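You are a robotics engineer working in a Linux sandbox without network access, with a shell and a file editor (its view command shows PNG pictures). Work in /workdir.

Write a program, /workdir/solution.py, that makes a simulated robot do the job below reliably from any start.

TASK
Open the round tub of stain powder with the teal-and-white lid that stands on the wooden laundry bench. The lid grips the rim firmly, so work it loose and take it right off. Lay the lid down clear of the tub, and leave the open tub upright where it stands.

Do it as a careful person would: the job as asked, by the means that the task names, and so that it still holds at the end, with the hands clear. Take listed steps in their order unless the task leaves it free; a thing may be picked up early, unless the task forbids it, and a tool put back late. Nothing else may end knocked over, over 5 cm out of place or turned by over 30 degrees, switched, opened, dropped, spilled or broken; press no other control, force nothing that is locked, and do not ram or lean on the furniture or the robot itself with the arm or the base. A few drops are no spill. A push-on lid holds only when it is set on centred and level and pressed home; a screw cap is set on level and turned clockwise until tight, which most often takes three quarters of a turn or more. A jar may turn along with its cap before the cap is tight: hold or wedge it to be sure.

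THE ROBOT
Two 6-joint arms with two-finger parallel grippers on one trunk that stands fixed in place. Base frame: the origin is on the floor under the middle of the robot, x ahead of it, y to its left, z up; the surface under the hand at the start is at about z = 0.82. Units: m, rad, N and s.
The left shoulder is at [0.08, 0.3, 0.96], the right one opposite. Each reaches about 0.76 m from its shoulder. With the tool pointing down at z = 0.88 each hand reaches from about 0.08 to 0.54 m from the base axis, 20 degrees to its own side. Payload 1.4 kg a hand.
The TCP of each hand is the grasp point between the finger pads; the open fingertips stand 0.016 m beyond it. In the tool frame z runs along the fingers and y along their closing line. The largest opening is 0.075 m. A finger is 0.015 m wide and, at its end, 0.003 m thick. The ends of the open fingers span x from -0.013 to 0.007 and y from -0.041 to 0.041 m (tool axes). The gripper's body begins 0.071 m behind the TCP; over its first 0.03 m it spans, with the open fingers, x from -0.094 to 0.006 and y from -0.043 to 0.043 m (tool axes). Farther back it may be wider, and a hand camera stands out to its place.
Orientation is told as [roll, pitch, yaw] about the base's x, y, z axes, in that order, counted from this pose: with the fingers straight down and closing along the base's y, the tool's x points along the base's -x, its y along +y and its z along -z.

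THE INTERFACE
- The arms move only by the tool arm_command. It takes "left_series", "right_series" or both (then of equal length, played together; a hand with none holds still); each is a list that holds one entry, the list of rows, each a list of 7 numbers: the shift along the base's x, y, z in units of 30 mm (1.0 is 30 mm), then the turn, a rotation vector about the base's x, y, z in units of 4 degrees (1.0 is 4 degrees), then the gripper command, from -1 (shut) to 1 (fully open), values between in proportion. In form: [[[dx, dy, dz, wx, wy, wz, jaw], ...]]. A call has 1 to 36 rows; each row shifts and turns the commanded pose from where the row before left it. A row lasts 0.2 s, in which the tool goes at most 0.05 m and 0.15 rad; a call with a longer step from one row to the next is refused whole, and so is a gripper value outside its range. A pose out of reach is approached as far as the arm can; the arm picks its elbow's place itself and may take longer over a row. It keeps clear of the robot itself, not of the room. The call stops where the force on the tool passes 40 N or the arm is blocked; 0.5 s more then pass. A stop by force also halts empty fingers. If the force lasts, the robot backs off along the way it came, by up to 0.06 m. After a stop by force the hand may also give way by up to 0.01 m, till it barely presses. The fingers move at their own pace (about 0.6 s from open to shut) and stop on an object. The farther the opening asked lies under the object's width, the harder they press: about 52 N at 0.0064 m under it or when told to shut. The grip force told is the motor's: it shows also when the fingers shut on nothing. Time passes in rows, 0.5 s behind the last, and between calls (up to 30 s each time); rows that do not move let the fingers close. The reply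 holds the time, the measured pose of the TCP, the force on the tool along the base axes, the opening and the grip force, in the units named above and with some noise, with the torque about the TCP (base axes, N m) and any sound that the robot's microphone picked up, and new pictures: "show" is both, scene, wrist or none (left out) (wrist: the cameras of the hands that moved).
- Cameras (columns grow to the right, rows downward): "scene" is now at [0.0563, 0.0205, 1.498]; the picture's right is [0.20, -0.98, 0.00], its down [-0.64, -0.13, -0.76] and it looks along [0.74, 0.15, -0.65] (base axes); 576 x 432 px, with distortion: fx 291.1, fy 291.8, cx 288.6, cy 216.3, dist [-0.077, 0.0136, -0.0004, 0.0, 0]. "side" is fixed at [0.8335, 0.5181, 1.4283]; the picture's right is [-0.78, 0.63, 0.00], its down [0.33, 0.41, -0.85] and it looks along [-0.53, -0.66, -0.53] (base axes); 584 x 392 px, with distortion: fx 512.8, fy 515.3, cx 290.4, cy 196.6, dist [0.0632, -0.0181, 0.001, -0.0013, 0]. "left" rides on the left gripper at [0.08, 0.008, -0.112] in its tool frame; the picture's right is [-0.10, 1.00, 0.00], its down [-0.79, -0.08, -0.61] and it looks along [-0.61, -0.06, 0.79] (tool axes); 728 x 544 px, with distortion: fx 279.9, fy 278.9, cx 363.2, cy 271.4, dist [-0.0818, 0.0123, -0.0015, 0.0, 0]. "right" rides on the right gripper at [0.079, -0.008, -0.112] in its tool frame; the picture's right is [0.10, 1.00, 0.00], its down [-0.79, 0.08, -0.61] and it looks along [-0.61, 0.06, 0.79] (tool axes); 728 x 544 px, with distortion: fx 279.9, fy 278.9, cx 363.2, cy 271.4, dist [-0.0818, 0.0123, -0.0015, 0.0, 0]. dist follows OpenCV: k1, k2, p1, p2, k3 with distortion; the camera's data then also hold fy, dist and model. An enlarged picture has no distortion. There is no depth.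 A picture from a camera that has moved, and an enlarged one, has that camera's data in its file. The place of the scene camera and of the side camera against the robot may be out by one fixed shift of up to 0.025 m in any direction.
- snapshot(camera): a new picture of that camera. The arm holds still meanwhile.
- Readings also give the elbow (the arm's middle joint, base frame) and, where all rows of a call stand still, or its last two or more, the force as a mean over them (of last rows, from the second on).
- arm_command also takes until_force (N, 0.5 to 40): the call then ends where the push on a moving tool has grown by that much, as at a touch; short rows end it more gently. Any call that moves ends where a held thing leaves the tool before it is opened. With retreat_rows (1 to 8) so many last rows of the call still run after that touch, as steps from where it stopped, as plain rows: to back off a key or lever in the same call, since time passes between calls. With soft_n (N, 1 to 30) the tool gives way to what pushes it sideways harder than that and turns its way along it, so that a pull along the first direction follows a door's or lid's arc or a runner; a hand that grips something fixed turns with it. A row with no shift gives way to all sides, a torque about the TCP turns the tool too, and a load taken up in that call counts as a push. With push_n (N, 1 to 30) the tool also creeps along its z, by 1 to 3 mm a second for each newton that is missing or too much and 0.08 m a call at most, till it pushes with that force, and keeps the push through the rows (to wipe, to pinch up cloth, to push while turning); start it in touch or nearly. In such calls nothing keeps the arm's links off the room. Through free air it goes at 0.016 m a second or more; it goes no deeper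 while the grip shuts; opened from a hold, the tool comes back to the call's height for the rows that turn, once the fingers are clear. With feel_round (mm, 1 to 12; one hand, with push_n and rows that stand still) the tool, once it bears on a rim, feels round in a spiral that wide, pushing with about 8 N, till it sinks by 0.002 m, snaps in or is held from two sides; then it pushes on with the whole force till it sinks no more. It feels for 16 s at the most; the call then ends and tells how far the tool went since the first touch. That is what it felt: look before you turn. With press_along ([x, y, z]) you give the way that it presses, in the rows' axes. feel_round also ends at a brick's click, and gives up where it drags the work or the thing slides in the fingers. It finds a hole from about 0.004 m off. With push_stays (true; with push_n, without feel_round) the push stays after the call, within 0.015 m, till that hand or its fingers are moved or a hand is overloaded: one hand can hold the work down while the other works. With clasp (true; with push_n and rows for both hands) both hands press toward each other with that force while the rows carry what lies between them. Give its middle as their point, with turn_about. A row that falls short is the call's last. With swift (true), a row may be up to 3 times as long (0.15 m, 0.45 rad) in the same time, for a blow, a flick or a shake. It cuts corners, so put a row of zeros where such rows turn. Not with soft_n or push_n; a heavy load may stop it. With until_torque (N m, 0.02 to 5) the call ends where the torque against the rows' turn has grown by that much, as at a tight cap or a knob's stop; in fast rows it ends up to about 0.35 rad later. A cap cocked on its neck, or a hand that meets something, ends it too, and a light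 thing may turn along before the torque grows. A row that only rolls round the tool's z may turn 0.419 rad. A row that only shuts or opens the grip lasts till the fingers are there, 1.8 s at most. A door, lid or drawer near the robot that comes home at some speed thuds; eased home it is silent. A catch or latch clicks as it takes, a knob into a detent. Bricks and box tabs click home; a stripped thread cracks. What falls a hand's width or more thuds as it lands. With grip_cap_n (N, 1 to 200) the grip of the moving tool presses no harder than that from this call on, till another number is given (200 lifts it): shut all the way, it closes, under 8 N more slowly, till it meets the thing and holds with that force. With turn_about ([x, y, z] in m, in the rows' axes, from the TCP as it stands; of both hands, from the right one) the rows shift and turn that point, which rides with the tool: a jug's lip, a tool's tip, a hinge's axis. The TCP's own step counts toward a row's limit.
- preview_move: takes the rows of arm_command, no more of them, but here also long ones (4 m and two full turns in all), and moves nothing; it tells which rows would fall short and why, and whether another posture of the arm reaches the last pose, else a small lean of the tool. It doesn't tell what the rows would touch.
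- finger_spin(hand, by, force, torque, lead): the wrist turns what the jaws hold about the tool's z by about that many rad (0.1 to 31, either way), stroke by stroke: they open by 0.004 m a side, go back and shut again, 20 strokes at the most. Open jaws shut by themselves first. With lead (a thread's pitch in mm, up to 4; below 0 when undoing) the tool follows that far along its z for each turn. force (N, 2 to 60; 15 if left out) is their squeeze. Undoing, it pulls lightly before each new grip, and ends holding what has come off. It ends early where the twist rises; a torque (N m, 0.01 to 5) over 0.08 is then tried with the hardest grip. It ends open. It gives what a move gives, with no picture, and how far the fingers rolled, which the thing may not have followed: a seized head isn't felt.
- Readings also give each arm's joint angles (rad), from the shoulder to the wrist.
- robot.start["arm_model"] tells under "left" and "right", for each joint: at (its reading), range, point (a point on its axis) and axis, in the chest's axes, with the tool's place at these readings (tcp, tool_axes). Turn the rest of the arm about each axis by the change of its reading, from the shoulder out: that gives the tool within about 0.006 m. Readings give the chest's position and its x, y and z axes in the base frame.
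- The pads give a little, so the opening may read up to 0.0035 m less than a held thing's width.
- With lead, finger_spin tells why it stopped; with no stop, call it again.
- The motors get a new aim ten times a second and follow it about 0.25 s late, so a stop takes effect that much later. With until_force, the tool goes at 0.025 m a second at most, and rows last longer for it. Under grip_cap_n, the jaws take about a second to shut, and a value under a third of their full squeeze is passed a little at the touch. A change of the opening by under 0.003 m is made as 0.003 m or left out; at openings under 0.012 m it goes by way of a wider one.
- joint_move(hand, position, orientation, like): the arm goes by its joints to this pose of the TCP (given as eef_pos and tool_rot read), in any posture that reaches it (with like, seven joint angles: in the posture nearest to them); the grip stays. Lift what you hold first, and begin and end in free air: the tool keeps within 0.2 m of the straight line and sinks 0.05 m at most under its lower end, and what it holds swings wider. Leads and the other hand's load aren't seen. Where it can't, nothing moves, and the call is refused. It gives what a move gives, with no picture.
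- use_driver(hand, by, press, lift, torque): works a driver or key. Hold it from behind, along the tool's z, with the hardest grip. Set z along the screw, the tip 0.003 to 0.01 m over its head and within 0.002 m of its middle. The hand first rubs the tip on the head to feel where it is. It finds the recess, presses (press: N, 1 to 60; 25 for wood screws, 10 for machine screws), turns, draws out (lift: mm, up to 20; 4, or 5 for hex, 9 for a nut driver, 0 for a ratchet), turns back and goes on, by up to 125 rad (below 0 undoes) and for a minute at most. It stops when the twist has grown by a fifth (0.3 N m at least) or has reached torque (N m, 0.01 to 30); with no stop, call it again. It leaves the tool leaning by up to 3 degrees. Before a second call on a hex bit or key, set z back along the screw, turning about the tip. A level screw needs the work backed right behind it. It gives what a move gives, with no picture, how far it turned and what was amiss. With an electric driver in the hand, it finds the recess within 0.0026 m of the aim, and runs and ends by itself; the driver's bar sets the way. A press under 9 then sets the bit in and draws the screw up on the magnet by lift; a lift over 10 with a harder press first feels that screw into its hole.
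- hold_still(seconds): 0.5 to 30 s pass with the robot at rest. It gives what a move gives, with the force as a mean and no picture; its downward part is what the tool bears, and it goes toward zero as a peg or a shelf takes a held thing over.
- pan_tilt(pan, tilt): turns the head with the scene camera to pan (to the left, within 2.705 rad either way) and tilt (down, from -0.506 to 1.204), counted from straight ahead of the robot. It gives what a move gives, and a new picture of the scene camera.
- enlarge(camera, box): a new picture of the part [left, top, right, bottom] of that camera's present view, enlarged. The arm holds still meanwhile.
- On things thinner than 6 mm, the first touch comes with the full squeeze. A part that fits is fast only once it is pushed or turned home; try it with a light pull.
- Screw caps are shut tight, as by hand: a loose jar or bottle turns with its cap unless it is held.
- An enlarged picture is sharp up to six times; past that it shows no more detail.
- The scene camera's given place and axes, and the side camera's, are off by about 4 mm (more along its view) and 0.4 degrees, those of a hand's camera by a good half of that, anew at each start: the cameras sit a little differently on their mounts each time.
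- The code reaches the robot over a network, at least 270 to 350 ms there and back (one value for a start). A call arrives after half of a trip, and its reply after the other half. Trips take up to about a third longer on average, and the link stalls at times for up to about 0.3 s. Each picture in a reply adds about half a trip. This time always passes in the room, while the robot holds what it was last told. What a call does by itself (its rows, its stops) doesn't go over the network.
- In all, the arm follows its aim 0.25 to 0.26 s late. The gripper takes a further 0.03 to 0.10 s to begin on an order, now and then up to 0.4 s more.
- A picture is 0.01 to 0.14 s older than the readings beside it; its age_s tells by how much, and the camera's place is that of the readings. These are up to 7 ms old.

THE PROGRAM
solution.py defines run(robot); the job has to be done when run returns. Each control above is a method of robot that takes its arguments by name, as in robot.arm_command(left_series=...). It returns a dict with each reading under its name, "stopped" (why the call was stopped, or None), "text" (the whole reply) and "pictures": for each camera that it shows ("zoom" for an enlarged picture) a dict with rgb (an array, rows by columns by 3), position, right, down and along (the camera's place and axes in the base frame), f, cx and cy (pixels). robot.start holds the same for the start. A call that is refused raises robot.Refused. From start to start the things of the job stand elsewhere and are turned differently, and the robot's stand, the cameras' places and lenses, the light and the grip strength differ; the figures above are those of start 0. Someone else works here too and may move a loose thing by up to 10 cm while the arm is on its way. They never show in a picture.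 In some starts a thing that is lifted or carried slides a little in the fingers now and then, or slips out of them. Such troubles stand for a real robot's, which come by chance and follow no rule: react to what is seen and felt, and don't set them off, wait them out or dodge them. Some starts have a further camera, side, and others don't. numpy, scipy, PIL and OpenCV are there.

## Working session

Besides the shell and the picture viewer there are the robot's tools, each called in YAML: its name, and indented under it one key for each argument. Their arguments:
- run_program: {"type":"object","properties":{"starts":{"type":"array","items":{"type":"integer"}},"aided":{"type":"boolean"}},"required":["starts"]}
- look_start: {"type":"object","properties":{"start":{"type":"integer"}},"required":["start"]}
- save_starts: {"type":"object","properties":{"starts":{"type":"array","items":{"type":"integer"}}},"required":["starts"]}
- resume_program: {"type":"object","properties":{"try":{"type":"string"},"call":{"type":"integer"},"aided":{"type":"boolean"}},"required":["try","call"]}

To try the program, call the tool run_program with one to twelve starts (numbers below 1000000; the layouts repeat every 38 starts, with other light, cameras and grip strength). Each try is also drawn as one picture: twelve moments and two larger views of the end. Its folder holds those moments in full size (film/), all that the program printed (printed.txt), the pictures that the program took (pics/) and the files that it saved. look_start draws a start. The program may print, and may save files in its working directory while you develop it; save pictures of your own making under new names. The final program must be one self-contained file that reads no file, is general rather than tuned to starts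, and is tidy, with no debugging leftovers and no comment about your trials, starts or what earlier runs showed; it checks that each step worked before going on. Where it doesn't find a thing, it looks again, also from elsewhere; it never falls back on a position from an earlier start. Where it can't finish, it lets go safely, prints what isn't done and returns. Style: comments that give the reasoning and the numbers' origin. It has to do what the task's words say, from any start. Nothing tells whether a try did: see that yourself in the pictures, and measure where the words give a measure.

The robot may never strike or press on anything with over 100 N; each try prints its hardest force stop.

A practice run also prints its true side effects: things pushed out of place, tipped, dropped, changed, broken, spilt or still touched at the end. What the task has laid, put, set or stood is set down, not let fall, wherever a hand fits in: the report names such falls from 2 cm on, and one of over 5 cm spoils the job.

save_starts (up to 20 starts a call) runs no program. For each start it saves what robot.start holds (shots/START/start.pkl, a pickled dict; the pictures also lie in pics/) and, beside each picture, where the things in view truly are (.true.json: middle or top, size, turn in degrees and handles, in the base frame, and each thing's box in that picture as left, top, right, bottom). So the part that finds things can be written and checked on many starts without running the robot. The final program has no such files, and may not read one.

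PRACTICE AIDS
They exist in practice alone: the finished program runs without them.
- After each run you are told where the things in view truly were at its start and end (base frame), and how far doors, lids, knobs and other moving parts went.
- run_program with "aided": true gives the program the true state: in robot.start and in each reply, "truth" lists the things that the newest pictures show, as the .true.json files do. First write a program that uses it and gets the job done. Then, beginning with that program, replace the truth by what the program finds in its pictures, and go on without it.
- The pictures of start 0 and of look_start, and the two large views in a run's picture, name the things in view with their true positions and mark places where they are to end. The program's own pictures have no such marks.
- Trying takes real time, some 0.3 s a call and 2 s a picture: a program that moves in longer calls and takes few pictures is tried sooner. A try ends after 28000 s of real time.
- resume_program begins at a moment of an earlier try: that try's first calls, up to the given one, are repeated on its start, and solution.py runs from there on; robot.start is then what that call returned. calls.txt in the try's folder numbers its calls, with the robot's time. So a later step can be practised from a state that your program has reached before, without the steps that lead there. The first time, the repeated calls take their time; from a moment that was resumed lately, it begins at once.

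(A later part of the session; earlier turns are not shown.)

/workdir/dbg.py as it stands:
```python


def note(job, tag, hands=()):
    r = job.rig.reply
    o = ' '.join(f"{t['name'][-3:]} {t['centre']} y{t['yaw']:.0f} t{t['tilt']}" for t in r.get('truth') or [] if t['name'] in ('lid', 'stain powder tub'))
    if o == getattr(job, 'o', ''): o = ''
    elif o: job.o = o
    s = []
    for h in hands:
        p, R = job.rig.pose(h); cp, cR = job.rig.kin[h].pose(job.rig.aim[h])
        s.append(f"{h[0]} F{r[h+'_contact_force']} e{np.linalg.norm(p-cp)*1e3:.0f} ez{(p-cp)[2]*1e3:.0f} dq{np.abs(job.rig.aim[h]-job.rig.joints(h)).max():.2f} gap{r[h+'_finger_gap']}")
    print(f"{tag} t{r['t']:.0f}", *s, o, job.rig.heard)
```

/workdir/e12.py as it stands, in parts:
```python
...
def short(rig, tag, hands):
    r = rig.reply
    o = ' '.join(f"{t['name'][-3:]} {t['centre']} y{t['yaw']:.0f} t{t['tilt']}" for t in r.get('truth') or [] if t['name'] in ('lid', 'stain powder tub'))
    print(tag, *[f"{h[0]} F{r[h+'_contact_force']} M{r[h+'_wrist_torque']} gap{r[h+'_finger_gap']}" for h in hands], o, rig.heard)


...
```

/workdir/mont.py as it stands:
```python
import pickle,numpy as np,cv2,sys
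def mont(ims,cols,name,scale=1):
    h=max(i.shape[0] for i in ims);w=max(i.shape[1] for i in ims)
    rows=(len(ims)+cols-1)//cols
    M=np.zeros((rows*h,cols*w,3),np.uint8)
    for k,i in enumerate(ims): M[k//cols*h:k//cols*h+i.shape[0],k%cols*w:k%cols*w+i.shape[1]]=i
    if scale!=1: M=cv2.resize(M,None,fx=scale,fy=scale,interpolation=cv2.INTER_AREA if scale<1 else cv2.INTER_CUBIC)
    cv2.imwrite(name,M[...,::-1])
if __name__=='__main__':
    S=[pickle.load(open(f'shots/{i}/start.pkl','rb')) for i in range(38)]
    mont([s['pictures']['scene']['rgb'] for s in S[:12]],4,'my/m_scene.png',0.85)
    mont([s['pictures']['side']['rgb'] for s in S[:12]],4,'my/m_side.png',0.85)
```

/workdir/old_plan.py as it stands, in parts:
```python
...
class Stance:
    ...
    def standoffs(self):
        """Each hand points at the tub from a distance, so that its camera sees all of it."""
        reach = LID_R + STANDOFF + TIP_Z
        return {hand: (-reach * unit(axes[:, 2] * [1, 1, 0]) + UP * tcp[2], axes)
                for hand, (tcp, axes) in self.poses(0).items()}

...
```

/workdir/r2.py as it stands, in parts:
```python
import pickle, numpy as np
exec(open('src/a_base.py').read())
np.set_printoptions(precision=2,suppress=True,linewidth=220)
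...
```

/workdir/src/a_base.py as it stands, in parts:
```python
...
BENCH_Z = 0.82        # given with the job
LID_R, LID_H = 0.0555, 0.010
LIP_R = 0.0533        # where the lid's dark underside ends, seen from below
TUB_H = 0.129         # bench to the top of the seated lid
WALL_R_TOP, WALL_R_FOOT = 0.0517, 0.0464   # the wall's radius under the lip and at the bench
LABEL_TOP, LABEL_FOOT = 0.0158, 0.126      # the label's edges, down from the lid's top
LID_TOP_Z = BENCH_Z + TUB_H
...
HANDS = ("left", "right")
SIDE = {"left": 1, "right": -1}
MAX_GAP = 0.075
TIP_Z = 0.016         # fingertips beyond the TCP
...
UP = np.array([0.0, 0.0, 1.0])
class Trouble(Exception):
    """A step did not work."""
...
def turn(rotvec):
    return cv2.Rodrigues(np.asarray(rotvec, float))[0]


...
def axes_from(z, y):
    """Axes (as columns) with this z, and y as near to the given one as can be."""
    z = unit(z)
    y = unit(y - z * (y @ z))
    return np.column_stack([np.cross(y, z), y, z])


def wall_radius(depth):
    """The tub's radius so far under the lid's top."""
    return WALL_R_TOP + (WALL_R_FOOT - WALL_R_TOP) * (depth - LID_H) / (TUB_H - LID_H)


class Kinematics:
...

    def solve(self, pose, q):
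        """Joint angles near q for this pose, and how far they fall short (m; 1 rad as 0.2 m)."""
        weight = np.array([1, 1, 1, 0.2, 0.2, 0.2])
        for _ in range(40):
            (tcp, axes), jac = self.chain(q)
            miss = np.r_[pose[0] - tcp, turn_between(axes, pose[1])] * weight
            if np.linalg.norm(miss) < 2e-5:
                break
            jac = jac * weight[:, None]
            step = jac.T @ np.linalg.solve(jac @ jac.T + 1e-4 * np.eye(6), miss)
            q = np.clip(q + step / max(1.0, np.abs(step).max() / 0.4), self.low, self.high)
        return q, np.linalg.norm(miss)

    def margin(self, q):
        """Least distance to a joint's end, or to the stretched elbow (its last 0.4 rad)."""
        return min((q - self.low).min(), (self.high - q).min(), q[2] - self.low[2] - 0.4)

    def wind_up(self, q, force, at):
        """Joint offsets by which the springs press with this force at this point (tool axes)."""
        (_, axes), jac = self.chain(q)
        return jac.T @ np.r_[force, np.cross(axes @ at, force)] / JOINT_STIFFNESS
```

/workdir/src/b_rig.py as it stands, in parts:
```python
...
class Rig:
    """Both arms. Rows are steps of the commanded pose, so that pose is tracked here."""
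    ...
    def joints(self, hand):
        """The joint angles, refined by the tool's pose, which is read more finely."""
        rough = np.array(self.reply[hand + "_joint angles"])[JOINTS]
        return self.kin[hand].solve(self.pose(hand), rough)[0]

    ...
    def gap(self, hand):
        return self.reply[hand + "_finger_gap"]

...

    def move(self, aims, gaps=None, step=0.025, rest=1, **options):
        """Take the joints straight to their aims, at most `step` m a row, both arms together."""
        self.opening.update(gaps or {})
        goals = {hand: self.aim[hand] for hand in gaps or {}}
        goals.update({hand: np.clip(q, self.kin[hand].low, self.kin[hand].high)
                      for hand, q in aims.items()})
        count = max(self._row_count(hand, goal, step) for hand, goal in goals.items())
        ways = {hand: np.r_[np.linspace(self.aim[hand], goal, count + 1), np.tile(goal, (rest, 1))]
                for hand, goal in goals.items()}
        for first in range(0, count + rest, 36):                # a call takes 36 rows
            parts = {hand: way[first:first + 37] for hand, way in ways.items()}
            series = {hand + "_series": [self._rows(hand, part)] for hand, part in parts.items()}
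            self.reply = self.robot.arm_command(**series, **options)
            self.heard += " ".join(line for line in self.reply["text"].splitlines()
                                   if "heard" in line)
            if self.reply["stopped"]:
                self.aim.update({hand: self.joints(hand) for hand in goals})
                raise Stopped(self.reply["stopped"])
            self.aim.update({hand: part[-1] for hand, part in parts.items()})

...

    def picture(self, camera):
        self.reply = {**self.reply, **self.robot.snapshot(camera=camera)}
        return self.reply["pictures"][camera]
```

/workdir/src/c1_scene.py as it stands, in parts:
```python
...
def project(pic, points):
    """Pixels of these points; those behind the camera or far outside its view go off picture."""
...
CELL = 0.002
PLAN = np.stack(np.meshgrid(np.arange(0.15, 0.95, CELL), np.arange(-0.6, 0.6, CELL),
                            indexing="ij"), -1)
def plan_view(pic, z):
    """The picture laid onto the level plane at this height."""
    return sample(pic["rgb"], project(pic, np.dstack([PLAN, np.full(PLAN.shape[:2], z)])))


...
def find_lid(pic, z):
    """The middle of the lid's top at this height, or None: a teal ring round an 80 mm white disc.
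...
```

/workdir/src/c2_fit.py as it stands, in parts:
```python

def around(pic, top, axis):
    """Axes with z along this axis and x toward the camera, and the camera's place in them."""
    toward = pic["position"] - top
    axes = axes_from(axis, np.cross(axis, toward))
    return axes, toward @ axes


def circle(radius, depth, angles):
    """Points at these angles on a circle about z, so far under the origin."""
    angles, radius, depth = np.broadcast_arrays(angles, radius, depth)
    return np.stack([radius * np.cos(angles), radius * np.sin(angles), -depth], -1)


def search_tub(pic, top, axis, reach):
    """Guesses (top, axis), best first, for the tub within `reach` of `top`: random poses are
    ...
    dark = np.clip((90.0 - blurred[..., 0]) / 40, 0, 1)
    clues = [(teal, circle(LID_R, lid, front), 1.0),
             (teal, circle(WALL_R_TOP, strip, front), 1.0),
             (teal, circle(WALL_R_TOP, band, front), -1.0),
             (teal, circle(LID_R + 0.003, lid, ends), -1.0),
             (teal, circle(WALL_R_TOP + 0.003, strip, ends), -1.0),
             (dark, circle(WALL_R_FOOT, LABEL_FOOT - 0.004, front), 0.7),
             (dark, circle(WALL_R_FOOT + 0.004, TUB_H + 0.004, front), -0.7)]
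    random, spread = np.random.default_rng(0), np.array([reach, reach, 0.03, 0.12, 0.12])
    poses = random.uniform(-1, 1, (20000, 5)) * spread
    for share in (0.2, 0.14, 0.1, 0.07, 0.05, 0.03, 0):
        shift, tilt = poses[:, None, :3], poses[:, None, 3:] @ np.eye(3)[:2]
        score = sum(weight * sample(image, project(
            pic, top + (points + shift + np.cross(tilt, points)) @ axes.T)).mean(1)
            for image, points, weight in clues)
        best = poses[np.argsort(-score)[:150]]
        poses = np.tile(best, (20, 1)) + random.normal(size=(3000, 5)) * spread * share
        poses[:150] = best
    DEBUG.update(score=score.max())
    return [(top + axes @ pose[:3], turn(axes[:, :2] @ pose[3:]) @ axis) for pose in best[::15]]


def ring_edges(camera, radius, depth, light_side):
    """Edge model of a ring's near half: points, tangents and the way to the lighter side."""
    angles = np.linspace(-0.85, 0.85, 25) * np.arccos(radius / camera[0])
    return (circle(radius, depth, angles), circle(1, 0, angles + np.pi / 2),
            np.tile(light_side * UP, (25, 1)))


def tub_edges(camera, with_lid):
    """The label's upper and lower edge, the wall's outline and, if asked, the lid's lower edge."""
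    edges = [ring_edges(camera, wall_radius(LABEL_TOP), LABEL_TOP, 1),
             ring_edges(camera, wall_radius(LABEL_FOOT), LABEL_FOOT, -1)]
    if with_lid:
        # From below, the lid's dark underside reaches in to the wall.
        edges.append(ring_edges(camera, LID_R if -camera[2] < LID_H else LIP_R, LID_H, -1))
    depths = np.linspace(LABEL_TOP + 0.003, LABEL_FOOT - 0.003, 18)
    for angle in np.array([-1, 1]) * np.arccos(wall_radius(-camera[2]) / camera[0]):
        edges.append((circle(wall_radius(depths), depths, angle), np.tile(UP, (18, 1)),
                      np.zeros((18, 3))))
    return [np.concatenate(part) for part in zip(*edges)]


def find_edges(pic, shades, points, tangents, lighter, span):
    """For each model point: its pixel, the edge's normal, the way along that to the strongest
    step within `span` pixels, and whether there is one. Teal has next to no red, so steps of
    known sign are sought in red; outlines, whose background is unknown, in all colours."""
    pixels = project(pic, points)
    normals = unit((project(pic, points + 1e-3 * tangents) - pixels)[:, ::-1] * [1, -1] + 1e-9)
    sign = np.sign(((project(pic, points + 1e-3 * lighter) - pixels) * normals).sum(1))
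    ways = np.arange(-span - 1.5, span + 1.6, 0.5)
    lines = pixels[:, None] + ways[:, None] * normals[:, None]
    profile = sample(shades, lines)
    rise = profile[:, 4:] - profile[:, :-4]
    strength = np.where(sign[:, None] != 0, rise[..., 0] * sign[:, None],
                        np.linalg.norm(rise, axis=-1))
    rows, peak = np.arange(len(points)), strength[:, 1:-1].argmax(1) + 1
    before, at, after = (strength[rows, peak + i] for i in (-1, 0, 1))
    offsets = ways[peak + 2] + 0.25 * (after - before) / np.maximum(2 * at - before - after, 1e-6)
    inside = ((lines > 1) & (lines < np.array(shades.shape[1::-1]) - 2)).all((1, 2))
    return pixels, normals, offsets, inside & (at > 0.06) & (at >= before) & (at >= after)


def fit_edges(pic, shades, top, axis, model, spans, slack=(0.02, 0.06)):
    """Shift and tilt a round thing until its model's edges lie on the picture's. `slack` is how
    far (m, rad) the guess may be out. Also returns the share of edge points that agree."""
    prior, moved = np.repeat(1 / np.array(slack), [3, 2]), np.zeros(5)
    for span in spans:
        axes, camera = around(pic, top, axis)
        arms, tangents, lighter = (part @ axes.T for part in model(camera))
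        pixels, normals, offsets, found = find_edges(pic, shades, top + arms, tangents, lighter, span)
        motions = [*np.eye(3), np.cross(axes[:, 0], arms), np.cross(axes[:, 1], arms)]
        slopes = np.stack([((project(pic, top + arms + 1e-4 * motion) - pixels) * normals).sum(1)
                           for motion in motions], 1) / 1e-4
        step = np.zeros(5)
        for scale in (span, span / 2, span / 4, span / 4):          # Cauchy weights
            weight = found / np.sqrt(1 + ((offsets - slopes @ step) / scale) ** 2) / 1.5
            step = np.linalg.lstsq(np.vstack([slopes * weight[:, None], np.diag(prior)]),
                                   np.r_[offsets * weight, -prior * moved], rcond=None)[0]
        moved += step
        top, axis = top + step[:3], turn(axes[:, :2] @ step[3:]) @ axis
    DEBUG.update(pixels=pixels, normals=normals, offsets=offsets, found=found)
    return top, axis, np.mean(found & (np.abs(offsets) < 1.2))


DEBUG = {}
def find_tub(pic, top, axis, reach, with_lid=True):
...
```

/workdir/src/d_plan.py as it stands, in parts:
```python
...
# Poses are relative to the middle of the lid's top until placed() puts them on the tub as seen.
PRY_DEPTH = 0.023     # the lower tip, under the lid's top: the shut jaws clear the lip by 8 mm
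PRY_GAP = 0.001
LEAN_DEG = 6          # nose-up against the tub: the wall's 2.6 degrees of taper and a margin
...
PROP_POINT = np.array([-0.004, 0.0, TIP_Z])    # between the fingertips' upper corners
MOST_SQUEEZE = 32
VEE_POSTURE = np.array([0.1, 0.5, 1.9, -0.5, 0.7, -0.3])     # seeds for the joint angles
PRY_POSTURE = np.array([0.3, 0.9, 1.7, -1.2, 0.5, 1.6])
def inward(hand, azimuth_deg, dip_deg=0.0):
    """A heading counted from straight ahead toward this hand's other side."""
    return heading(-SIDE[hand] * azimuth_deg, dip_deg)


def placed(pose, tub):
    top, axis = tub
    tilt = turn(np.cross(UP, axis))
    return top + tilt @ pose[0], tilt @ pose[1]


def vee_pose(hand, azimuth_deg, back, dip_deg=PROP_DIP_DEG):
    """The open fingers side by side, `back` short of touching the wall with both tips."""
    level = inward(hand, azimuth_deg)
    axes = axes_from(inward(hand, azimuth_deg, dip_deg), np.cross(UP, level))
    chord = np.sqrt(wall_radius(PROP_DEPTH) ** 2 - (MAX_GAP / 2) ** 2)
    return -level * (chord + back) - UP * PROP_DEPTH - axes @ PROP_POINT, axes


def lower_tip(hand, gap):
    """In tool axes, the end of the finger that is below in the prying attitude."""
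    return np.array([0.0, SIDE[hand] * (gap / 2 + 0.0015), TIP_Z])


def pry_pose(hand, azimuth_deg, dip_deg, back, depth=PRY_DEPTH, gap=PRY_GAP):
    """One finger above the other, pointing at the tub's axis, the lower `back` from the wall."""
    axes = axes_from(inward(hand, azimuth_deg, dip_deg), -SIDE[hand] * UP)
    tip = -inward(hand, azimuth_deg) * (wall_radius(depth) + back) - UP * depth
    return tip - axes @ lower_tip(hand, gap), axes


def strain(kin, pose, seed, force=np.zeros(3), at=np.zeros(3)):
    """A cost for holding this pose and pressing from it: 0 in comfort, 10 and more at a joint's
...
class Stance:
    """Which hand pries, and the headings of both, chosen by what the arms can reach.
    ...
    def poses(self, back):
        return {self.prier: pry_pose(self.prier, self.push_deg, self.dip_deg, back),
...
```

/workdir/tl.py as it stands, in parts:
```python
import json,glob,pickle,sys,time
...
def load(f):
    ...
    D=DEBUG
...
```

View /workdir/my/v.png

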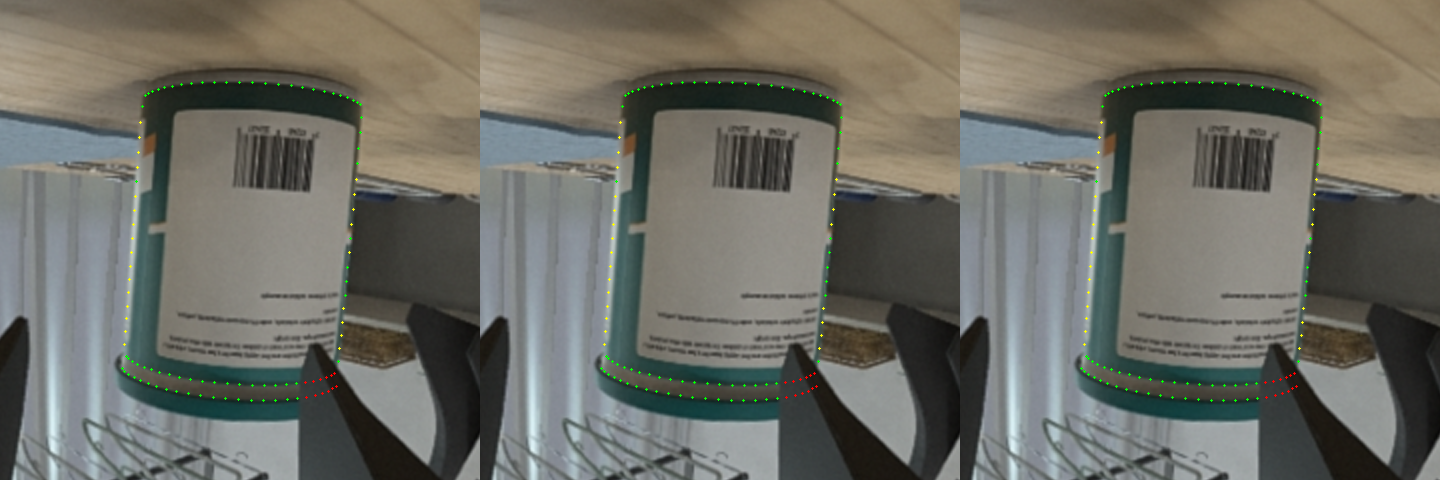

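```bash
cd /workdir && cat > t3.py <<'EOF'
exec(open('tl.py').read())
import re
from multiprocessing import Pool
files=[f for f in sorted(glob.glob('runs/0[12][0-9]_start*/pics/*_[lr]*.png')) if int(f[5:8])>=14 and '000_' not in f]
files=files[::2]
def truth(s):
    t=json.load(open(glob.glob(f'shots/{s}/pics/*scene*.true.json')[0])); t=t if isinstance(t,list) else t['things']
    return np.r_[[x for x in t if x['name']=='lid'][0]['centre'][:2],LID_TOP_Z]
def meas():
    D=DEBUG; n=len(D['found'])-36; o=np.abs(D['offsets']); f=D['found']
    return np.array([np.mean(f&(o<1.2)), np.mean((f&(o<1.2))[:n]), np.mean((f&(o<2))[n:]), min(np.mean((f&(o<1.2))[i:i+25]) for i in range(0,n,25))])
def one(f):
    p=load(f); s=int(re.search(r'start(\d+)',f).group(1)); t=truth(s)
    top,ax,q=find_tub(p,t+[0,0,0.005],UP,0.045); good=meas()
    rng=np.random.default_rng(len(f)+s+int(f[-12:].strip('_leftrigh.pn/s') or 0)); a=rng.uniform(0,7)
    t2=top+rng.uniform(0.06,0.12)*np.array([np.cos(a),np.sin(a),0])
    try:
        top2,ax2,q=find_tub(p,t2,ax,0.02); bad=meas()
    except Exception as e: top2,bad=t2,np.zeros(4)
    return f,top-t,good,np.linalg.norm(top2-top),bad
with Pool(2) as P: R=P.map(one,files)
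pickle.dump(R,open('my/t3.pkl','wb'))
print(len(R))
for r in sorted(R,key=lambda r:r[2][1])[:14]: print('good',r[0][5:],r[1]*1e3,r[2])
for r in sorted([r for r in R if r[3]>0.003],key=lambda r:-r[4][1])[:14]: print('bad',r[0][5:],'%.0f'%(r[3]*1e3),r[4])
EOF
OMP_NUM_THREADS=1 python3 t3.py 2>&1 | grep -v Warn | tail -40
```

```text
82
good 014_start1/pics/033_right.png [-16.01  22.91  14.62] [0.59 0.61 0.86 0.04]
good 022_start9/pics/030_left.png [  9.41 -19.84   1.11] [0.67 0.65 0.78 0.16]
good 015_start6/pics/030_left.png [  6.82 -11.61  -1.08] [0.68 0.71 0.83 0.32]
good 019_start0/pics/016_right.png [-21.19   6.92  11.18] [0.58 0.73 0.53 0.56]
good 022_start2/pics/021_left.png [ 0.01 -3.47  3.82] [0.68 0.76 0.75 0.64]
good 022_start2/pics/026_left.png [-1.15 -6.8   5.99] [0.66 0.76 0.75 0.6 ]
good 015_start6/pics/049_left.png [18.66 -4.24 -6.43] [0.69 0.79 0.67 0.6 ]
good 015_start4/pics/048_left.png [15.66  3.79 -2.03] [0.77 0.81 0.81 0.64]
good 020_start0/pics/019_right.png [-12.14  10.07  21.  ] [0.81 0.81 0.83 0.68]
good 020_start4/pics/025_left.png [ -2.91 -11.1   -5.8 ] [0.81 0.81 0.89 0.68]
good 020_start0/pics/025_right.png [-18.31  18.25  22.49] [0.81 0.83 0.83 0.68]
good 021_start22/pics/028_left.png [-4.    1.13  9.34] [0.83 0.83 0.83 0.68]
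good 022_start2/pics/009_left.png [2.39 1.83 3.  ] [0.73 0.83 0.86 0.72]
good 022_start6/pics/019_left.png [ 8.05 -1.45 -6.21] [0.77 0.83 0.75 0.68]
bad 022_start9/pics/005_left.png 9 [0.71 0.76 0.81 0.28]
bad 022_start2/pics/005_left.png 39 [0.73 0.65 0.92 0.28]
bad 015_start6/pics/016_right.png 15 [0.49 0.61 0.33 0.6 ]
bad 017_start1/pics/009_left.png 25 [0.49 0.61 0.44 0.16]
bad 018_start1/pics/009_left.png 25 [0.45 0.6  0.33 0.24]
bad 021_start22/pics/049_left.png 87 [0.51 0.59 0.47 0.08]
bad 022_start6/pics/025_right.png 7 [0.58 0.59 0.78 0.08]
bad 017_start4/pics/006_right.png 42 [0.58 0.57 0.83 0.08]
bad 022_start9/pics/030_left.png 21 [0.45 0.53 0.31 0.44]
bad 020_start0/pics/014_left.png 97 [0.47 0.51 0.44 0.16]
bad 017_start1/pics/021_right.png 23 [0.37 0.49 0.11 0.08]
bad 018_start1/pics/005_left.png 57 [0.41 0.49 0.33 0.16]
bad 014_start4/pics/005_left.png 115 [0.5  0.48 0.64 0.16]
bad 015_start4/pics/005_left.png 123 [0.46 0.47 0.53 0.24]
```

```bash
cd /workdir && cat > t4.py <<'EOF'
exec(open('tl.py').read())
def chroma(view):
    return view[..., [0, 2]] / (view.sum(-1, keepdims=True) + 1) 
def bare_bench(pic, top):
    view = plan_view(pic, BENCH_Z)
    tint = np.log((cv2.blur(view,(3,3)) + 5))
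    tint = tint[..., [0, 2]] - tint[..., 1:2]
    apart = np.linalg.norm(PLAN - top[:2], axis=-1)
    wood = np.median(tint[(apart > 0.08) & (apart < 0.12)], axis=0)
    d=np.linalg.norm(tint - wood, axis=-1)/np.linalg.norm(wood)
    return view, d, wood
ims=[]
for s in [int(a) for a in sys.argv[1:]]:
    st=pickle.load(open(f'shots/{s}/start.pkl','rb')); pic=st['pictures']['scene']
    top=find_lid(pic,LID_TOP_Z)
    v,d,wood=bare_bench(pic,top); print(s,wood)
    v=v.astype(np.uint8); m=d<0.45
    o=v.copy(); o[~m]=(o[~m]*0.5+[0,0,120]).astype(np.uint8)
    ims.append(o[::-1,::-1][50:370].copy())
mont(ims,3,'my/v.png',0.8)
EOF
python3 t4.py 0 4 5 7 9 12 16 19 21 27 33 36
```

```text
0 [ 0.11 -0.24]
4 [ 0.12 -0.23]
5 [ 0.09 -0.22]
7 [ 0.14 -0.25]
9 [ 0.13 -0.22]
12 [ 0.09 -0.22]
16 [ 0.16 -0.21]
19 [ 0.13 -0.23]
21 [ 0.08 -0.21]
27 [ 0.09 -0.2 ]
33 [ 0.02 -0.17]
36 [ 0.11 -0.19]
```

View /workdir/my/v.png

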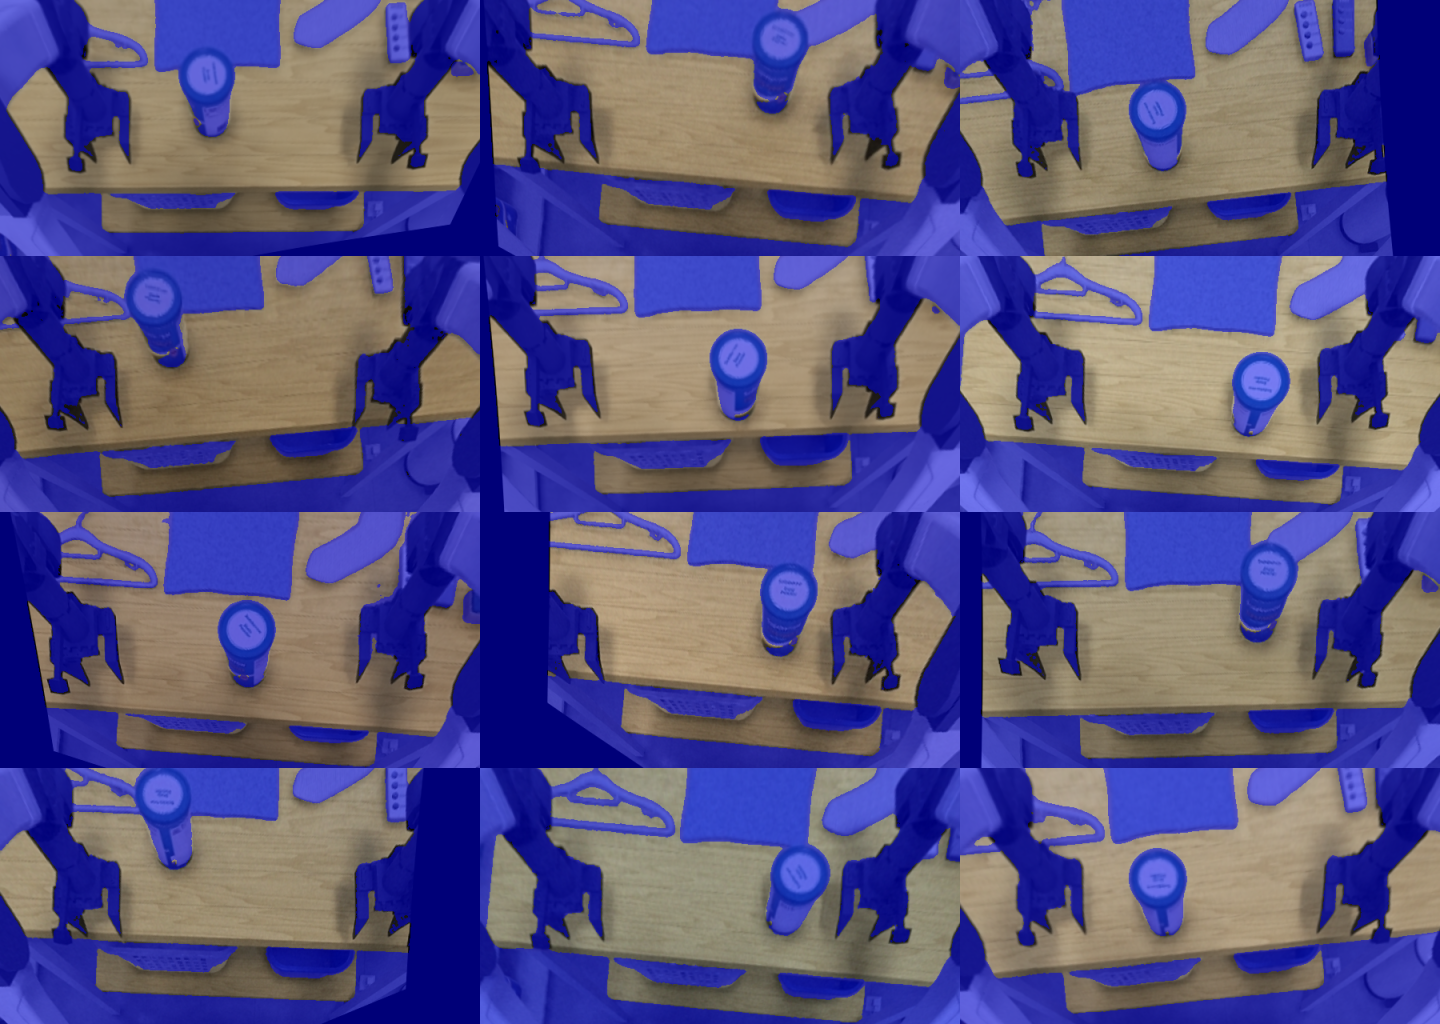

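```bash
cd /workdir && python3 - <<'EOF'
import re
# ---- fit: grouped edges, better quality measure
p='src/c2_fit.py'; s=open(p).read()
i=s.index('def tub_edges'); j=s.index('def find_edges')
s=s[:i]+'''def tub_edges(camera, with_lid):
    """The label's upper and lower edge, the wall's outline and, if asked, the lid's lower edge."""
    depths = np.tile(np.linspace(LABEL_TOP + 0.003, LABEL_FOOT - 0.003, 18), 2)
    angles = np.repeat([-1, 1], 18) * np.arccos(wall_radius(-camera[2]) / camera[0])
    edges = [ring_edges(camera, wall_radius(LABEL_TOP), LABEL_TOP, 1),
             ring_edges(camera, wall_radius(LABEL_FOOT), LABEL_FOOT, -1),
             (circle(wall_radius(depths), depths, angles), np.tile(UP, (36, 1)), np.zeros((36, 3)))]
    if with_lid:
        # From below, the lid's dark underside reaches in to the wall.
        edges.append(ring_edges(camera, LID_R if -camera[2] < LID_H else LIP_R, LID_H, -1))
    return edges


'''+s[j:]
i=s.index('def fit_edges')
s=s[:i]+'''def fit_tub(pic, shades, top, axis, with_lid, spans):
    """Shift and tilt the tub until its edges lie on the picture's. Also returns, for each edge,
    the share of its points that agree."""
    prior, moved = np.repeat([1 / 0.02, 1 / 0.06], [3, 2]), np.zeros(5)   # the guess: m, rad
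    for span in spans:
        axes, camera = around(pic, top, axis)
        edges = tub_edges(camera, with_lid)
        arms, tangents, lighter = (np.concatenate(part) @ axes.T for part in zip(*edges))
        pixels, normals, offsets, found = find_edges(
            pic, shades, top + arms, tangents, lighter, span)
        motions = [*np.eye(3), np.cross(axes[:, 0], arms), np.cross(axes[:, 1], arms)]
        slopes = np.stack([((project(pic, top + arms + 1e-4 * motion) - pixels) * normals).sum(1)
                           for motion in motions], 1) / 1e-4
        step = np.zeros(5)
        for scale in (span, span / 2, span / 4, span / 4):          # Cauchy weights
            weight = found / np.sqrt(1 + ((offsets - slopes @ step) / scale) ** 2) / 1.5
            step = np.linalg.lstsq(np.vstack([slopes * weight[:, None], np.diag(prior)]),
                                   np.r_[offsets * weight, -prior * moved], rcond=None)[0]
        moved += step
        top, axis = top + step[:3], turn(axes[:, :2] @ step[3:]) @ axis
    # Outlines are pale and blurred, so they get more leeway (pixels) than the printed edges.
    agrees = found & (np.abs(offsets) < np.where(lighter.any(1), 1.2, 2.2))
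    ends = np.cumsum([len(edge[0]) for edge in edges])[:-1]
    return top, axis, [part.mean() for part in np.split(agrees, ends)]


def find_tub(pic, top, axis, reach, with_lid):
    """The tub (middle of the lid's top, axis) within `reach` of this guess in a hand's picture,
    or None. A right fit has over half of every edge, a wrong one under a third of some edge."""
    if np.linalg.norm(np.cross(pic["position"] - top, axis)) < 2 * LID_R:
        return None
    shades = cv2.GaussianBlur(np.log(pic["rgb"].astype(np.float32) + 15), (0, 0), 0.8)
    fits = [fit_tub(pic, shades, *guess, with_lid, (8, 6, 4, 3))
            for guess in search_tub(pic, top, axis, reach)]
    top, axis, _ = max(fits, key=lambda fit: sum(fit[2]))
    top, axis, shares = fit_tub(pic, shades, top, axis, with_lid, (4, 3, 3))
    return (top, axis) if min(shares) > 0.42 else None
'''
s=s.replace("    DEBUG.update(score=score.max())\n","")
s=s.replace("random, spread = np.random.default_rng(0), np.array([reach, reach, 0.03, 0.12, 0.12])\n    poses = random.uniform","spread = np.array([reach, reach, 0.03, 0.12, 0.12])\n    poses = RANDOM.uniform").replace("random.normal(size","RANDOM.normal(size")
s=s.replace("\n\ndef around(","\n\nRANDOM = np.random.default_rng(0)\n\n\ndef around(",1)
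open(p,'w').write(s)

p='src/c1_scene.py'; s=open(p).read()
s+='''

def bare_bench(pic, top):
    """Which cells of the plan show bare wood: the tint found round the tub, in light or shade."""
    shades = np.log(cv2.blur(plan_view(pic, BENCH_Z), (3, 3)) + 5)
    tint = shades[..., ::2] - shades[..., 1:2]
    apart = np.linalg.norm(PLAN - top[:2], axis=-1)
    wood = np.median(tint[(apart > 0.08) & (apart < 0.12)], axis=0)
    return np.linalg.norm(tint - wood, axis=-1) < 0.45 * np.linalg.norm(wood)
'''
open(p,'w').write(s)

p='src/b_rig.py'; s=open(p).read()
s=s.replace('''            self.reply = self.robot.arm_command(**series, **options)
            self.heard += " ".join(line for line in self.reply["text"].splitlines()
                                   if "heard" in line)
            if self.reply["stopped"]:''','''            self._take(self.robot.arm_command(**series))
            if self.reply["stopped"]:''').replace(", rest=1, **options):",", rest=1):")
i=s.index('    def picture(')
s=s[:i]+'''    def shift(self, shifts, step=0.025):
        """Shift the hands from where they are aimed, giving up attitude where reach demands."""
        aims = {}
        for hand, shift in shifts.items():
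            tcp, axes = self.kin[hand].pose(self.aim[hand])
            aims[hand] = self.kin[hand].solve((tcp + shift, axes), self.aim[hand], lever=0.03)[0]
        self.move(aims, step=step)

    def lag(self, hand):
        """How far the hand reads above its aim."""
        return self.pose(hand)[0][2] - self.kin[hand].pose(self.aim[hand])[0][2]

    def picture(self, camera):
        return self._take(self.robot.snapshot(camera=camera))["pictures"][camera]

    def turn_head(self, pan, tilt):
        return self._take(self.robot.pan_tilt(pan=pan, tilt=tilt))["pictures"]["scene"]

    def _take(self, reply):
        self.reply = {**self.reply, **reply}
        self.heard += " ".join(line for line in reply["text"].splitlines() if "heard" in line)
        return reply
'''
open(p,'w').write(s)

p='src/a_base.py'; s=open(p).read()
s=s.replace('''    def solve(self, pose, q):
        """Joint angles near q for this pose, and how far they fall short (m; 1 rad as 0.2 m)."""
        weight = np.array([1, 1, 1, 0.2, 0.2, 0.2])''','''    def solve(self, pose, q, lever=0.2):
        """Joint angles near q for this pose, and how far they fall short; a turn counts as the
        way that it makes at the end of `lever`."""
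        weight = np.repeat([1, lever], 3)''')
i=s.index('    def margin('); j=s.index('    def wind_up')
s=s[:i]+s[j:]
open(p,'w').write(s)
EOF
cat >> src/d_plan.py <<'EOF'

    def pinch_poses(self, back):
        """The jaws astride the lid's edge. Their middle is level with its top, so that they lift
        the edge as they shut and cannot press the lid home again."""
        pinch = pry_pose(self.prier, self.push_deg, max(self.dip_deg, 1), back,
                         PINCH_GAP / 2 + 0.0015, PINCH_GAP)
        return {**self.poses(back), self.prier: pinch}


def standoff_pose(kin, hand, top):
    """The hand points at the tub from 9 cm, where its camera sees all of it: as level as is easy."""
    return min((vee_pose(hand, azimuth, 0.09, dip) for azimuth in (45, 55, 65) for dip in (15, 22, 29)),
               key=lambda pose: strain(kin, placed(pose, (top, UP)), VEE_POSTURE) - 8 * pose[1][2, 2])


def lay_pose(hand, spot, azimuth_deg, dip_deg, height):
    """The jaws on the near edge of a lid that lies at `spot`, raised by `height`."""
    axes = axes_from(inward(hand, azimuth_deg, dip_deg), -SIDE[hand] * UP)
    tip = spot - inward(hand, azimuth_deg) * WALL_R_TOP + UP * (height - TUB_H + LID_H / 2)
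    return tip - axes[:, 2] * TIP_Z, axes


def choose_place(kin, hand, tub, true_top, bare):
    """Where to lay the lid, as (spot, azimuth, dip), or None: on bare bench on this hand's side,
    some 7 cm clear of the tub. The hand dips so that its body stays off the bench."""
    room = cv2.distanceTransform(bare.astype(np.uint8), cv2.DIST_L2, 5) * CELL
    offsets = PLAN - true_top[:2]
    score = (np.minimum(room, LID_R + 0.04)
             - 0.2 * np.linalg.norm(offsets - [0, SIDE[hand] * 0.18], axis=-1))
    score[(offsets[..., 1] * SIDE[hand] < 0.16) | (room < LID_R + 0.01)] = -1
    best = np.unravel_index(score.argmax(), score.shape)
    if score[best] < 0:
        return None
    options = [(np.r_[offsets[best], 0], azimuth, dip) for azimuth in range(10, 71, 15) for dip in (30, 40)]
    return min(options, key=lambda place: place[2] / 3 + abs(place[1] - 40) / 15 + sum(
        strain(kin, placed(lay_pose(hand, *place, height), tub), PRY_POSTURE) for height in (0, CARRY_HEIGHT)))
EOF
sed -i 's/^MOST_SQUEEZE = 32/SQUEEZES = (16, 23, 29)\nPINCH_GAP = 0.034\nCARRY_HEIGHT = TUB_H + 0.08/; s/MOST_SQUEEZE/SQUEEZES[-1]/; s/^PRY_DEPTH = 0.023 /PRY_DEPTH = 0.024 /' src/d_plan.py
cat > src/e_job.py <<'EOF'


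# ---- The job -----------------------------------------------------------------------------------
TRIES = 7
HIGH = 0.12           # over the standoff, a hand and its camera pass above the tub
HEAD_VIEWS = ((0.0, 0.95), (0.5, 0.9), (-0.5, 0.9), (0.0, 1.2), (0.0, 0.6))    # pan, tilt


class Job:
    def __init__(self, robot):
        self.rig = Rig(robot)
        self.bare = np.zeros(PLAN.shape[:2], bool)      # bench seen bare in any picture
        self.top = None       # the lid's top by the head camera
        self.tubs = {}        # the tub by each hand's camera, so in that arm's own readings
        self.standoffs, self.stance, self.place, self.touch = {}, None, None, {}
        self.loose, self.failed_pries = False, 0

    # -- Looking
    def head_pictures(self):
        """The head's present view, then as many others as are asked for."""
        yield self.rig.picture("scene")
        for view in HEAD_VIEWS:
            yield self.rig.turn_head(*view)

    def locate(self):
        for pic in self.head_pictures():
            top = find_lid(pic, LID_TOP_Z)
            if top is not None:
                self.bare |= bare_bench(pic, top)
                return top
        raise Trouble("the tub is not in sight")

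    def sight(self, hands=HANDS, reach=0.02):
        """Measure the tub with these hands' cameras. A loose lid no longer sits as modelled."""
        for hand in hands:
            for wider in (0, 0.01, 0.02):
                tub = find_tub(self.rig.picture(hand), *self.tubs[hand], reach + wider,
                               with_lid=not self.loose)
                if tub is not None:
                    self.tubs[hand] = tub
                    break
            else:
                raise Trouble(f"the {hand} camera does not see the tub where it was")

    # -- Closing in
    def go(self, poses, gaps=None, **options):
        self.rig.go({hand: placed(pose, self.tubs[hand]) for hand, pose in poses.items()},
                    gaps, **options)

    def approach(self):
        """From above to 35 mm beside the tub, looking on the way, as it may have been moved."""
        rig, top = self.rig, self.locate()
        for _ in range(4):
            self.standoffs = {hand: standoff_pose(rig.kin[hand], hand, top) for hand in HANDS}
            rig.move({hand: rig.solve(hand, placed(pose, (top + HIGH * UP, UP)), VEE_POSTURE)
                      for hand, pose in self.standoffs.items()}, dict.fromkeys(HANDS, MAX_GAP))
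            aimed_at, top = top, self.locate()
            if np.linalg.norm(top - aimed_at) < 0.015:
                break
        self.top, self.tubs = top, dict.fromkeys(HANDS, (top, UP))
        self.go(self.standoffs)
        self.sight(reach=0.045)
        stance = self.stance = Stance(rig.kin, self.tubs)
        self.place = choose_place(rig.kin[stance.prier], stance.prier, self.tubs[stance.prier], top, self.bare)
        print(np.round(top, 3), stance.prier, 'push', stance.push_deg, 'dip', stance.dip_deg, 'skew', 180 - stance.push_deg - stance.prop_deg, 'cost %.1f' % stance.cost, self.place)  #D
        if self.place is None:
            raise Trouble("there is no bare place for the lid")
        seeds = {stance.prier: PRY_POSTURE, stance.prop: VEE_POSTURE}
        rig.move({hand: rig.solve(hand, placed(pose, self.tubs[hand]), seeds[hand])
                  for hand, pose in stance.poses(0.035).items()}, {stance.prier: PRY_GAP})
        self.sight(reach=0.025)

    def seat(self, poses):
        """Bring both hands into touch with the wall; `poses` gives their poses so far short."""
        rig = self.rig
        self.go(poses(0.008), step=0.008, within=0.002)
        self.sight()
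        self.touch = {hand: rig.solve(hand, placed(pose, self.tubs[hand]))
                      for hand, pose in poses(0).items()}
        rig.move({hand: rig.aim[hand] + q - rig.joints(hand) for hand, q in self.touch.items()},
                 step=0.004)

    def press(self, squeeze, opened=0.0, tilt=0.0, rest=1):
        """Squeeze the tub between the hands by winding up the joints' springs. The prier's jaws
        are `opened` by so much about their lower tip; `tilt` leans the tub toward the prop."""
        rig, stance, aims = self.rig, self.stance, {}
        for hand, q in self.touch.items():
            tcp, axes = rig.kin[hand].pose(q)
            shift = tilt * (TUB_H - PRY_DEPTH) * stance.push
            if hand == stance.prier:
                # A tilted tub hangs on this finger with about half of its 5 N.
                at, force = lower_tip(hand, opened), squeeze * stance.push + min(2.3, 60 * tilt) * UP
                shift += tilt * (WALL_R_TOP + WALL_R_FOOT) * UP + axes @ (lower_tip(hand, 0) - at)
            else:
                # Bearing down a little keeps the tub's foot from sliding.
                at, force = PROP_POINT, -squeeze * (stance.push + 0.15 * UP)
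            q = rig.solve(hand, (tcp + shift, axes), q)
            aims[hand] = q + rig.kin[hand].wind_up(q, force, at)
        rig.move(aims, {stance.prier: PRY_GAP + opened} if opened else None, 0.012, rest)

    def gauge(self):
        """By the prier's camera: its lower tip's depth under the lid's top, and its lean."""
        hand = self.stance.prier
        self.sight([hand], 0.015)
        (top, axis), (tcp, axes) = self.tubs[hand], self.rig.pose(hand)
        depth = (top - tcp - axes @ lower_tip(hand, self.rig.gap(hand))) @ axis
        print(f"   depth {depth*1e3:.1f} lean {np.degrees(np.arcsin(axes[:, 2] @ axis)):.1f}")  #D
        return depth, np.arcsin(axes[:, 2] @ axis)

    # -- The lid
    def pry(self):
        """Work the lid loose. Friction at the lower tip bears half of the squeeze; where that
        is too little the tip slides down the wall, and the next try squeezes harder."""
        rig, stance = self.rig, self.stance
        squeeze = SQUEEZES[min(self.failed_pries, len(SQUEEZES) - 1)]
        self.seat(stance.poses)
        self.press(squeeze / 3)
        self.press(squeeze)
        note(self, f'N{squeeze}', (stance.prier, stance.prop))  #D
        tilt = 0.0
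        for _ in range(4):
            depth, lean = self.gauge()
            lack = np.radians(LEAN_DEG) - lean
            if lack < 0.025:
                break
            tilt = min(tilt + lack, 0.22)
            self.press(squeeze, tilt=tilt, rest=2)
        # The upper finger meets the lip at an opening of about depth - 15 mm. Small steps lift
        # the popped lid too little to unseat its skirt; the jaws may skip steps under 3 mm.
        rig.heard = ""
        for opened in np.arange(0.004, np.clip(depth, 0.02, 0.035), 0.004):
            self.press(squeeze, opened, tilt, rest=3)
            self.loose = "pop" in rig.heard
            if self.loose:
                break
        note(self, f'opened{opened:.3f} tilt{np.degrees(tilt):.0f}', (stance.prier,))  #D
        self.failed_pries += not self.loose
        for share in (1, 1 / 3, 0):
            self.press(share * squeeze, opened)
        self.go(stance.poses(0.018), step=0.008)

    def holds_lid(self):
        """The lid's 10 mm edge reads up to 3.5 mm less between the pads."""
        return 0.004 < self.rig.gap(self.stance.prier) < 0.016

    def lift(self):
        """Pinch the lid's edge, lift it, and see that the tub stays behind."""
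        rig, stance, hand = self.rig, self.stance, self.stance.prier
        self.go(stance.pinch_poses(0.018), {hand: PINCH_GAP}, step=0.008)
        self.seat(stance.pinch_poses)
        self.press(4, rest=2)
        note(self, 'in', (hand,)); self.gauge()  #D
        rig.move({}, {hand: 0.0}, rest=4)
        note(self, 'pinch', (hand,))  #D
        self.press(0)
        pinched = rig.aim[hand]
        if self.holds_lid():
            rig.shift({hand: 0.04 * UP}, step=0.008)
            note(self, 'lift', (hand,))  #D
            self.loose = True
            self.sight([hand])
            top, axis = self.tubs[hand]
            print('   apart', (rig.pose(hand)[0] - top) @ axis)  #D
            self.loose = (rig.pose(hand)[0] - top) @ axis > 0.014
            if self.loose and self.holds_lid():
                return
            rig.move({hand: pinched}, step=0.008)
        rig.move({}, {hand: PINCH_GAP}, rest=3)
        raise Trouble("the lid did not come up with the hand")

    def sink(self, hand):
        """Lower the hand until it trails by 1 cm more than in free air: a touch of 1 to 2 N."""
        free = self.rig.lag(hand)
        for _ in range(8):
            self.rig.shift({hand: -0.01 * UP}, step=0.005)
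            print(f'      sink z{self.rig.pose(hand)[0][2]:.4f} lag{(self.rig.lag(hand)-free)*1e3:.1f} gap{self.rig.gap(hand)}')  #D
            if self.rig.lag(hand) - free > 0.01:
                return
        raise Trouble("the hand does not feel the bench")

    def lay(self):
        """Set the lid's far edge on the bench, let the near one down on the open lower finger
        and draw that out from under it."""
        rig, hand, (spot, azimuth, dip) = self.rig, self.stance.prier, self.place
        rig.shift({hand: 0.015 * UP})
        rig.move({hand: rig.solve(hand, placed(lay_pose(hand, *self.place, CARRY_HEIGHT), self.tubs[hand]), PRY_POSTURE),
                  self.stance.prop: rig.solve(self.stance.prop, placed(self.standoffs[self.stance.prop], self.tubs[self.stance.prop]), VEE_POSTURE)}, step=0.02)
        note(self, 'over', (hand,)); rig.picture(hand); rig.picture('scene')  #D
        slant = 2 * LID_R * np.sin(np.radians(dip))
        self.go({hand: lay_pose(hand, *self.place, slant + 0.025)}, step=0.02)
        self.sink(hand)
        note(self, 'edge', (hand,)); rig.picture(hand)  #D
        rig.move({}, {hand: 0.024}, rest=3)
        self.go({hand: lay_pose(hand, *self.place, 0.03)}, step=0.008)
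        note(self, 'open', (hand,)); rig.picture(hand)  #D
        self.sink(hand)
        note(self, 'down', (hand,)); rig.picture(hand)  #D
        rig.shift({hand: -0.04 * inward(hand, azimuth) + 0.012 * UP}, step=0.006)
        rig.shift({hand: 0.16 * UP})
        rig.picture('scene'); note(self, 'end')  #D


def run(robot):
    job = Job(robot)
    job.bare |= bare_bench(robot.start["pictures"]["scene"], job.locate())
    job.rig.shift(dict.fromkeys(HANDS, np.array([0.02, 0, 0.08])))
    job.approach()
    for _ in range(3):
        job.pry()
        if job.loose: break
        job.rig.move({}, {job.stance.prier: PRY_GAP})
    job.lift()
    job.lay()
EOF
cat > mk.sh <<'EOF'
#!/bin/bash
# mk.sh: with debug lines; mk.sh final: without
if [ "$1" = final ]; then cat src/*.py | grep -v '#D$' > solution.py; else cat src/*.py dbg.py > solution.py; fi
EOF
./mk.sh; python3 -c "import ast;ast.parse(open('/workdir/solution.py').read())"; python3 -m pyflakes solution.py 2>&1 | head
```

```text
python3.13: No module named pyflakes
```

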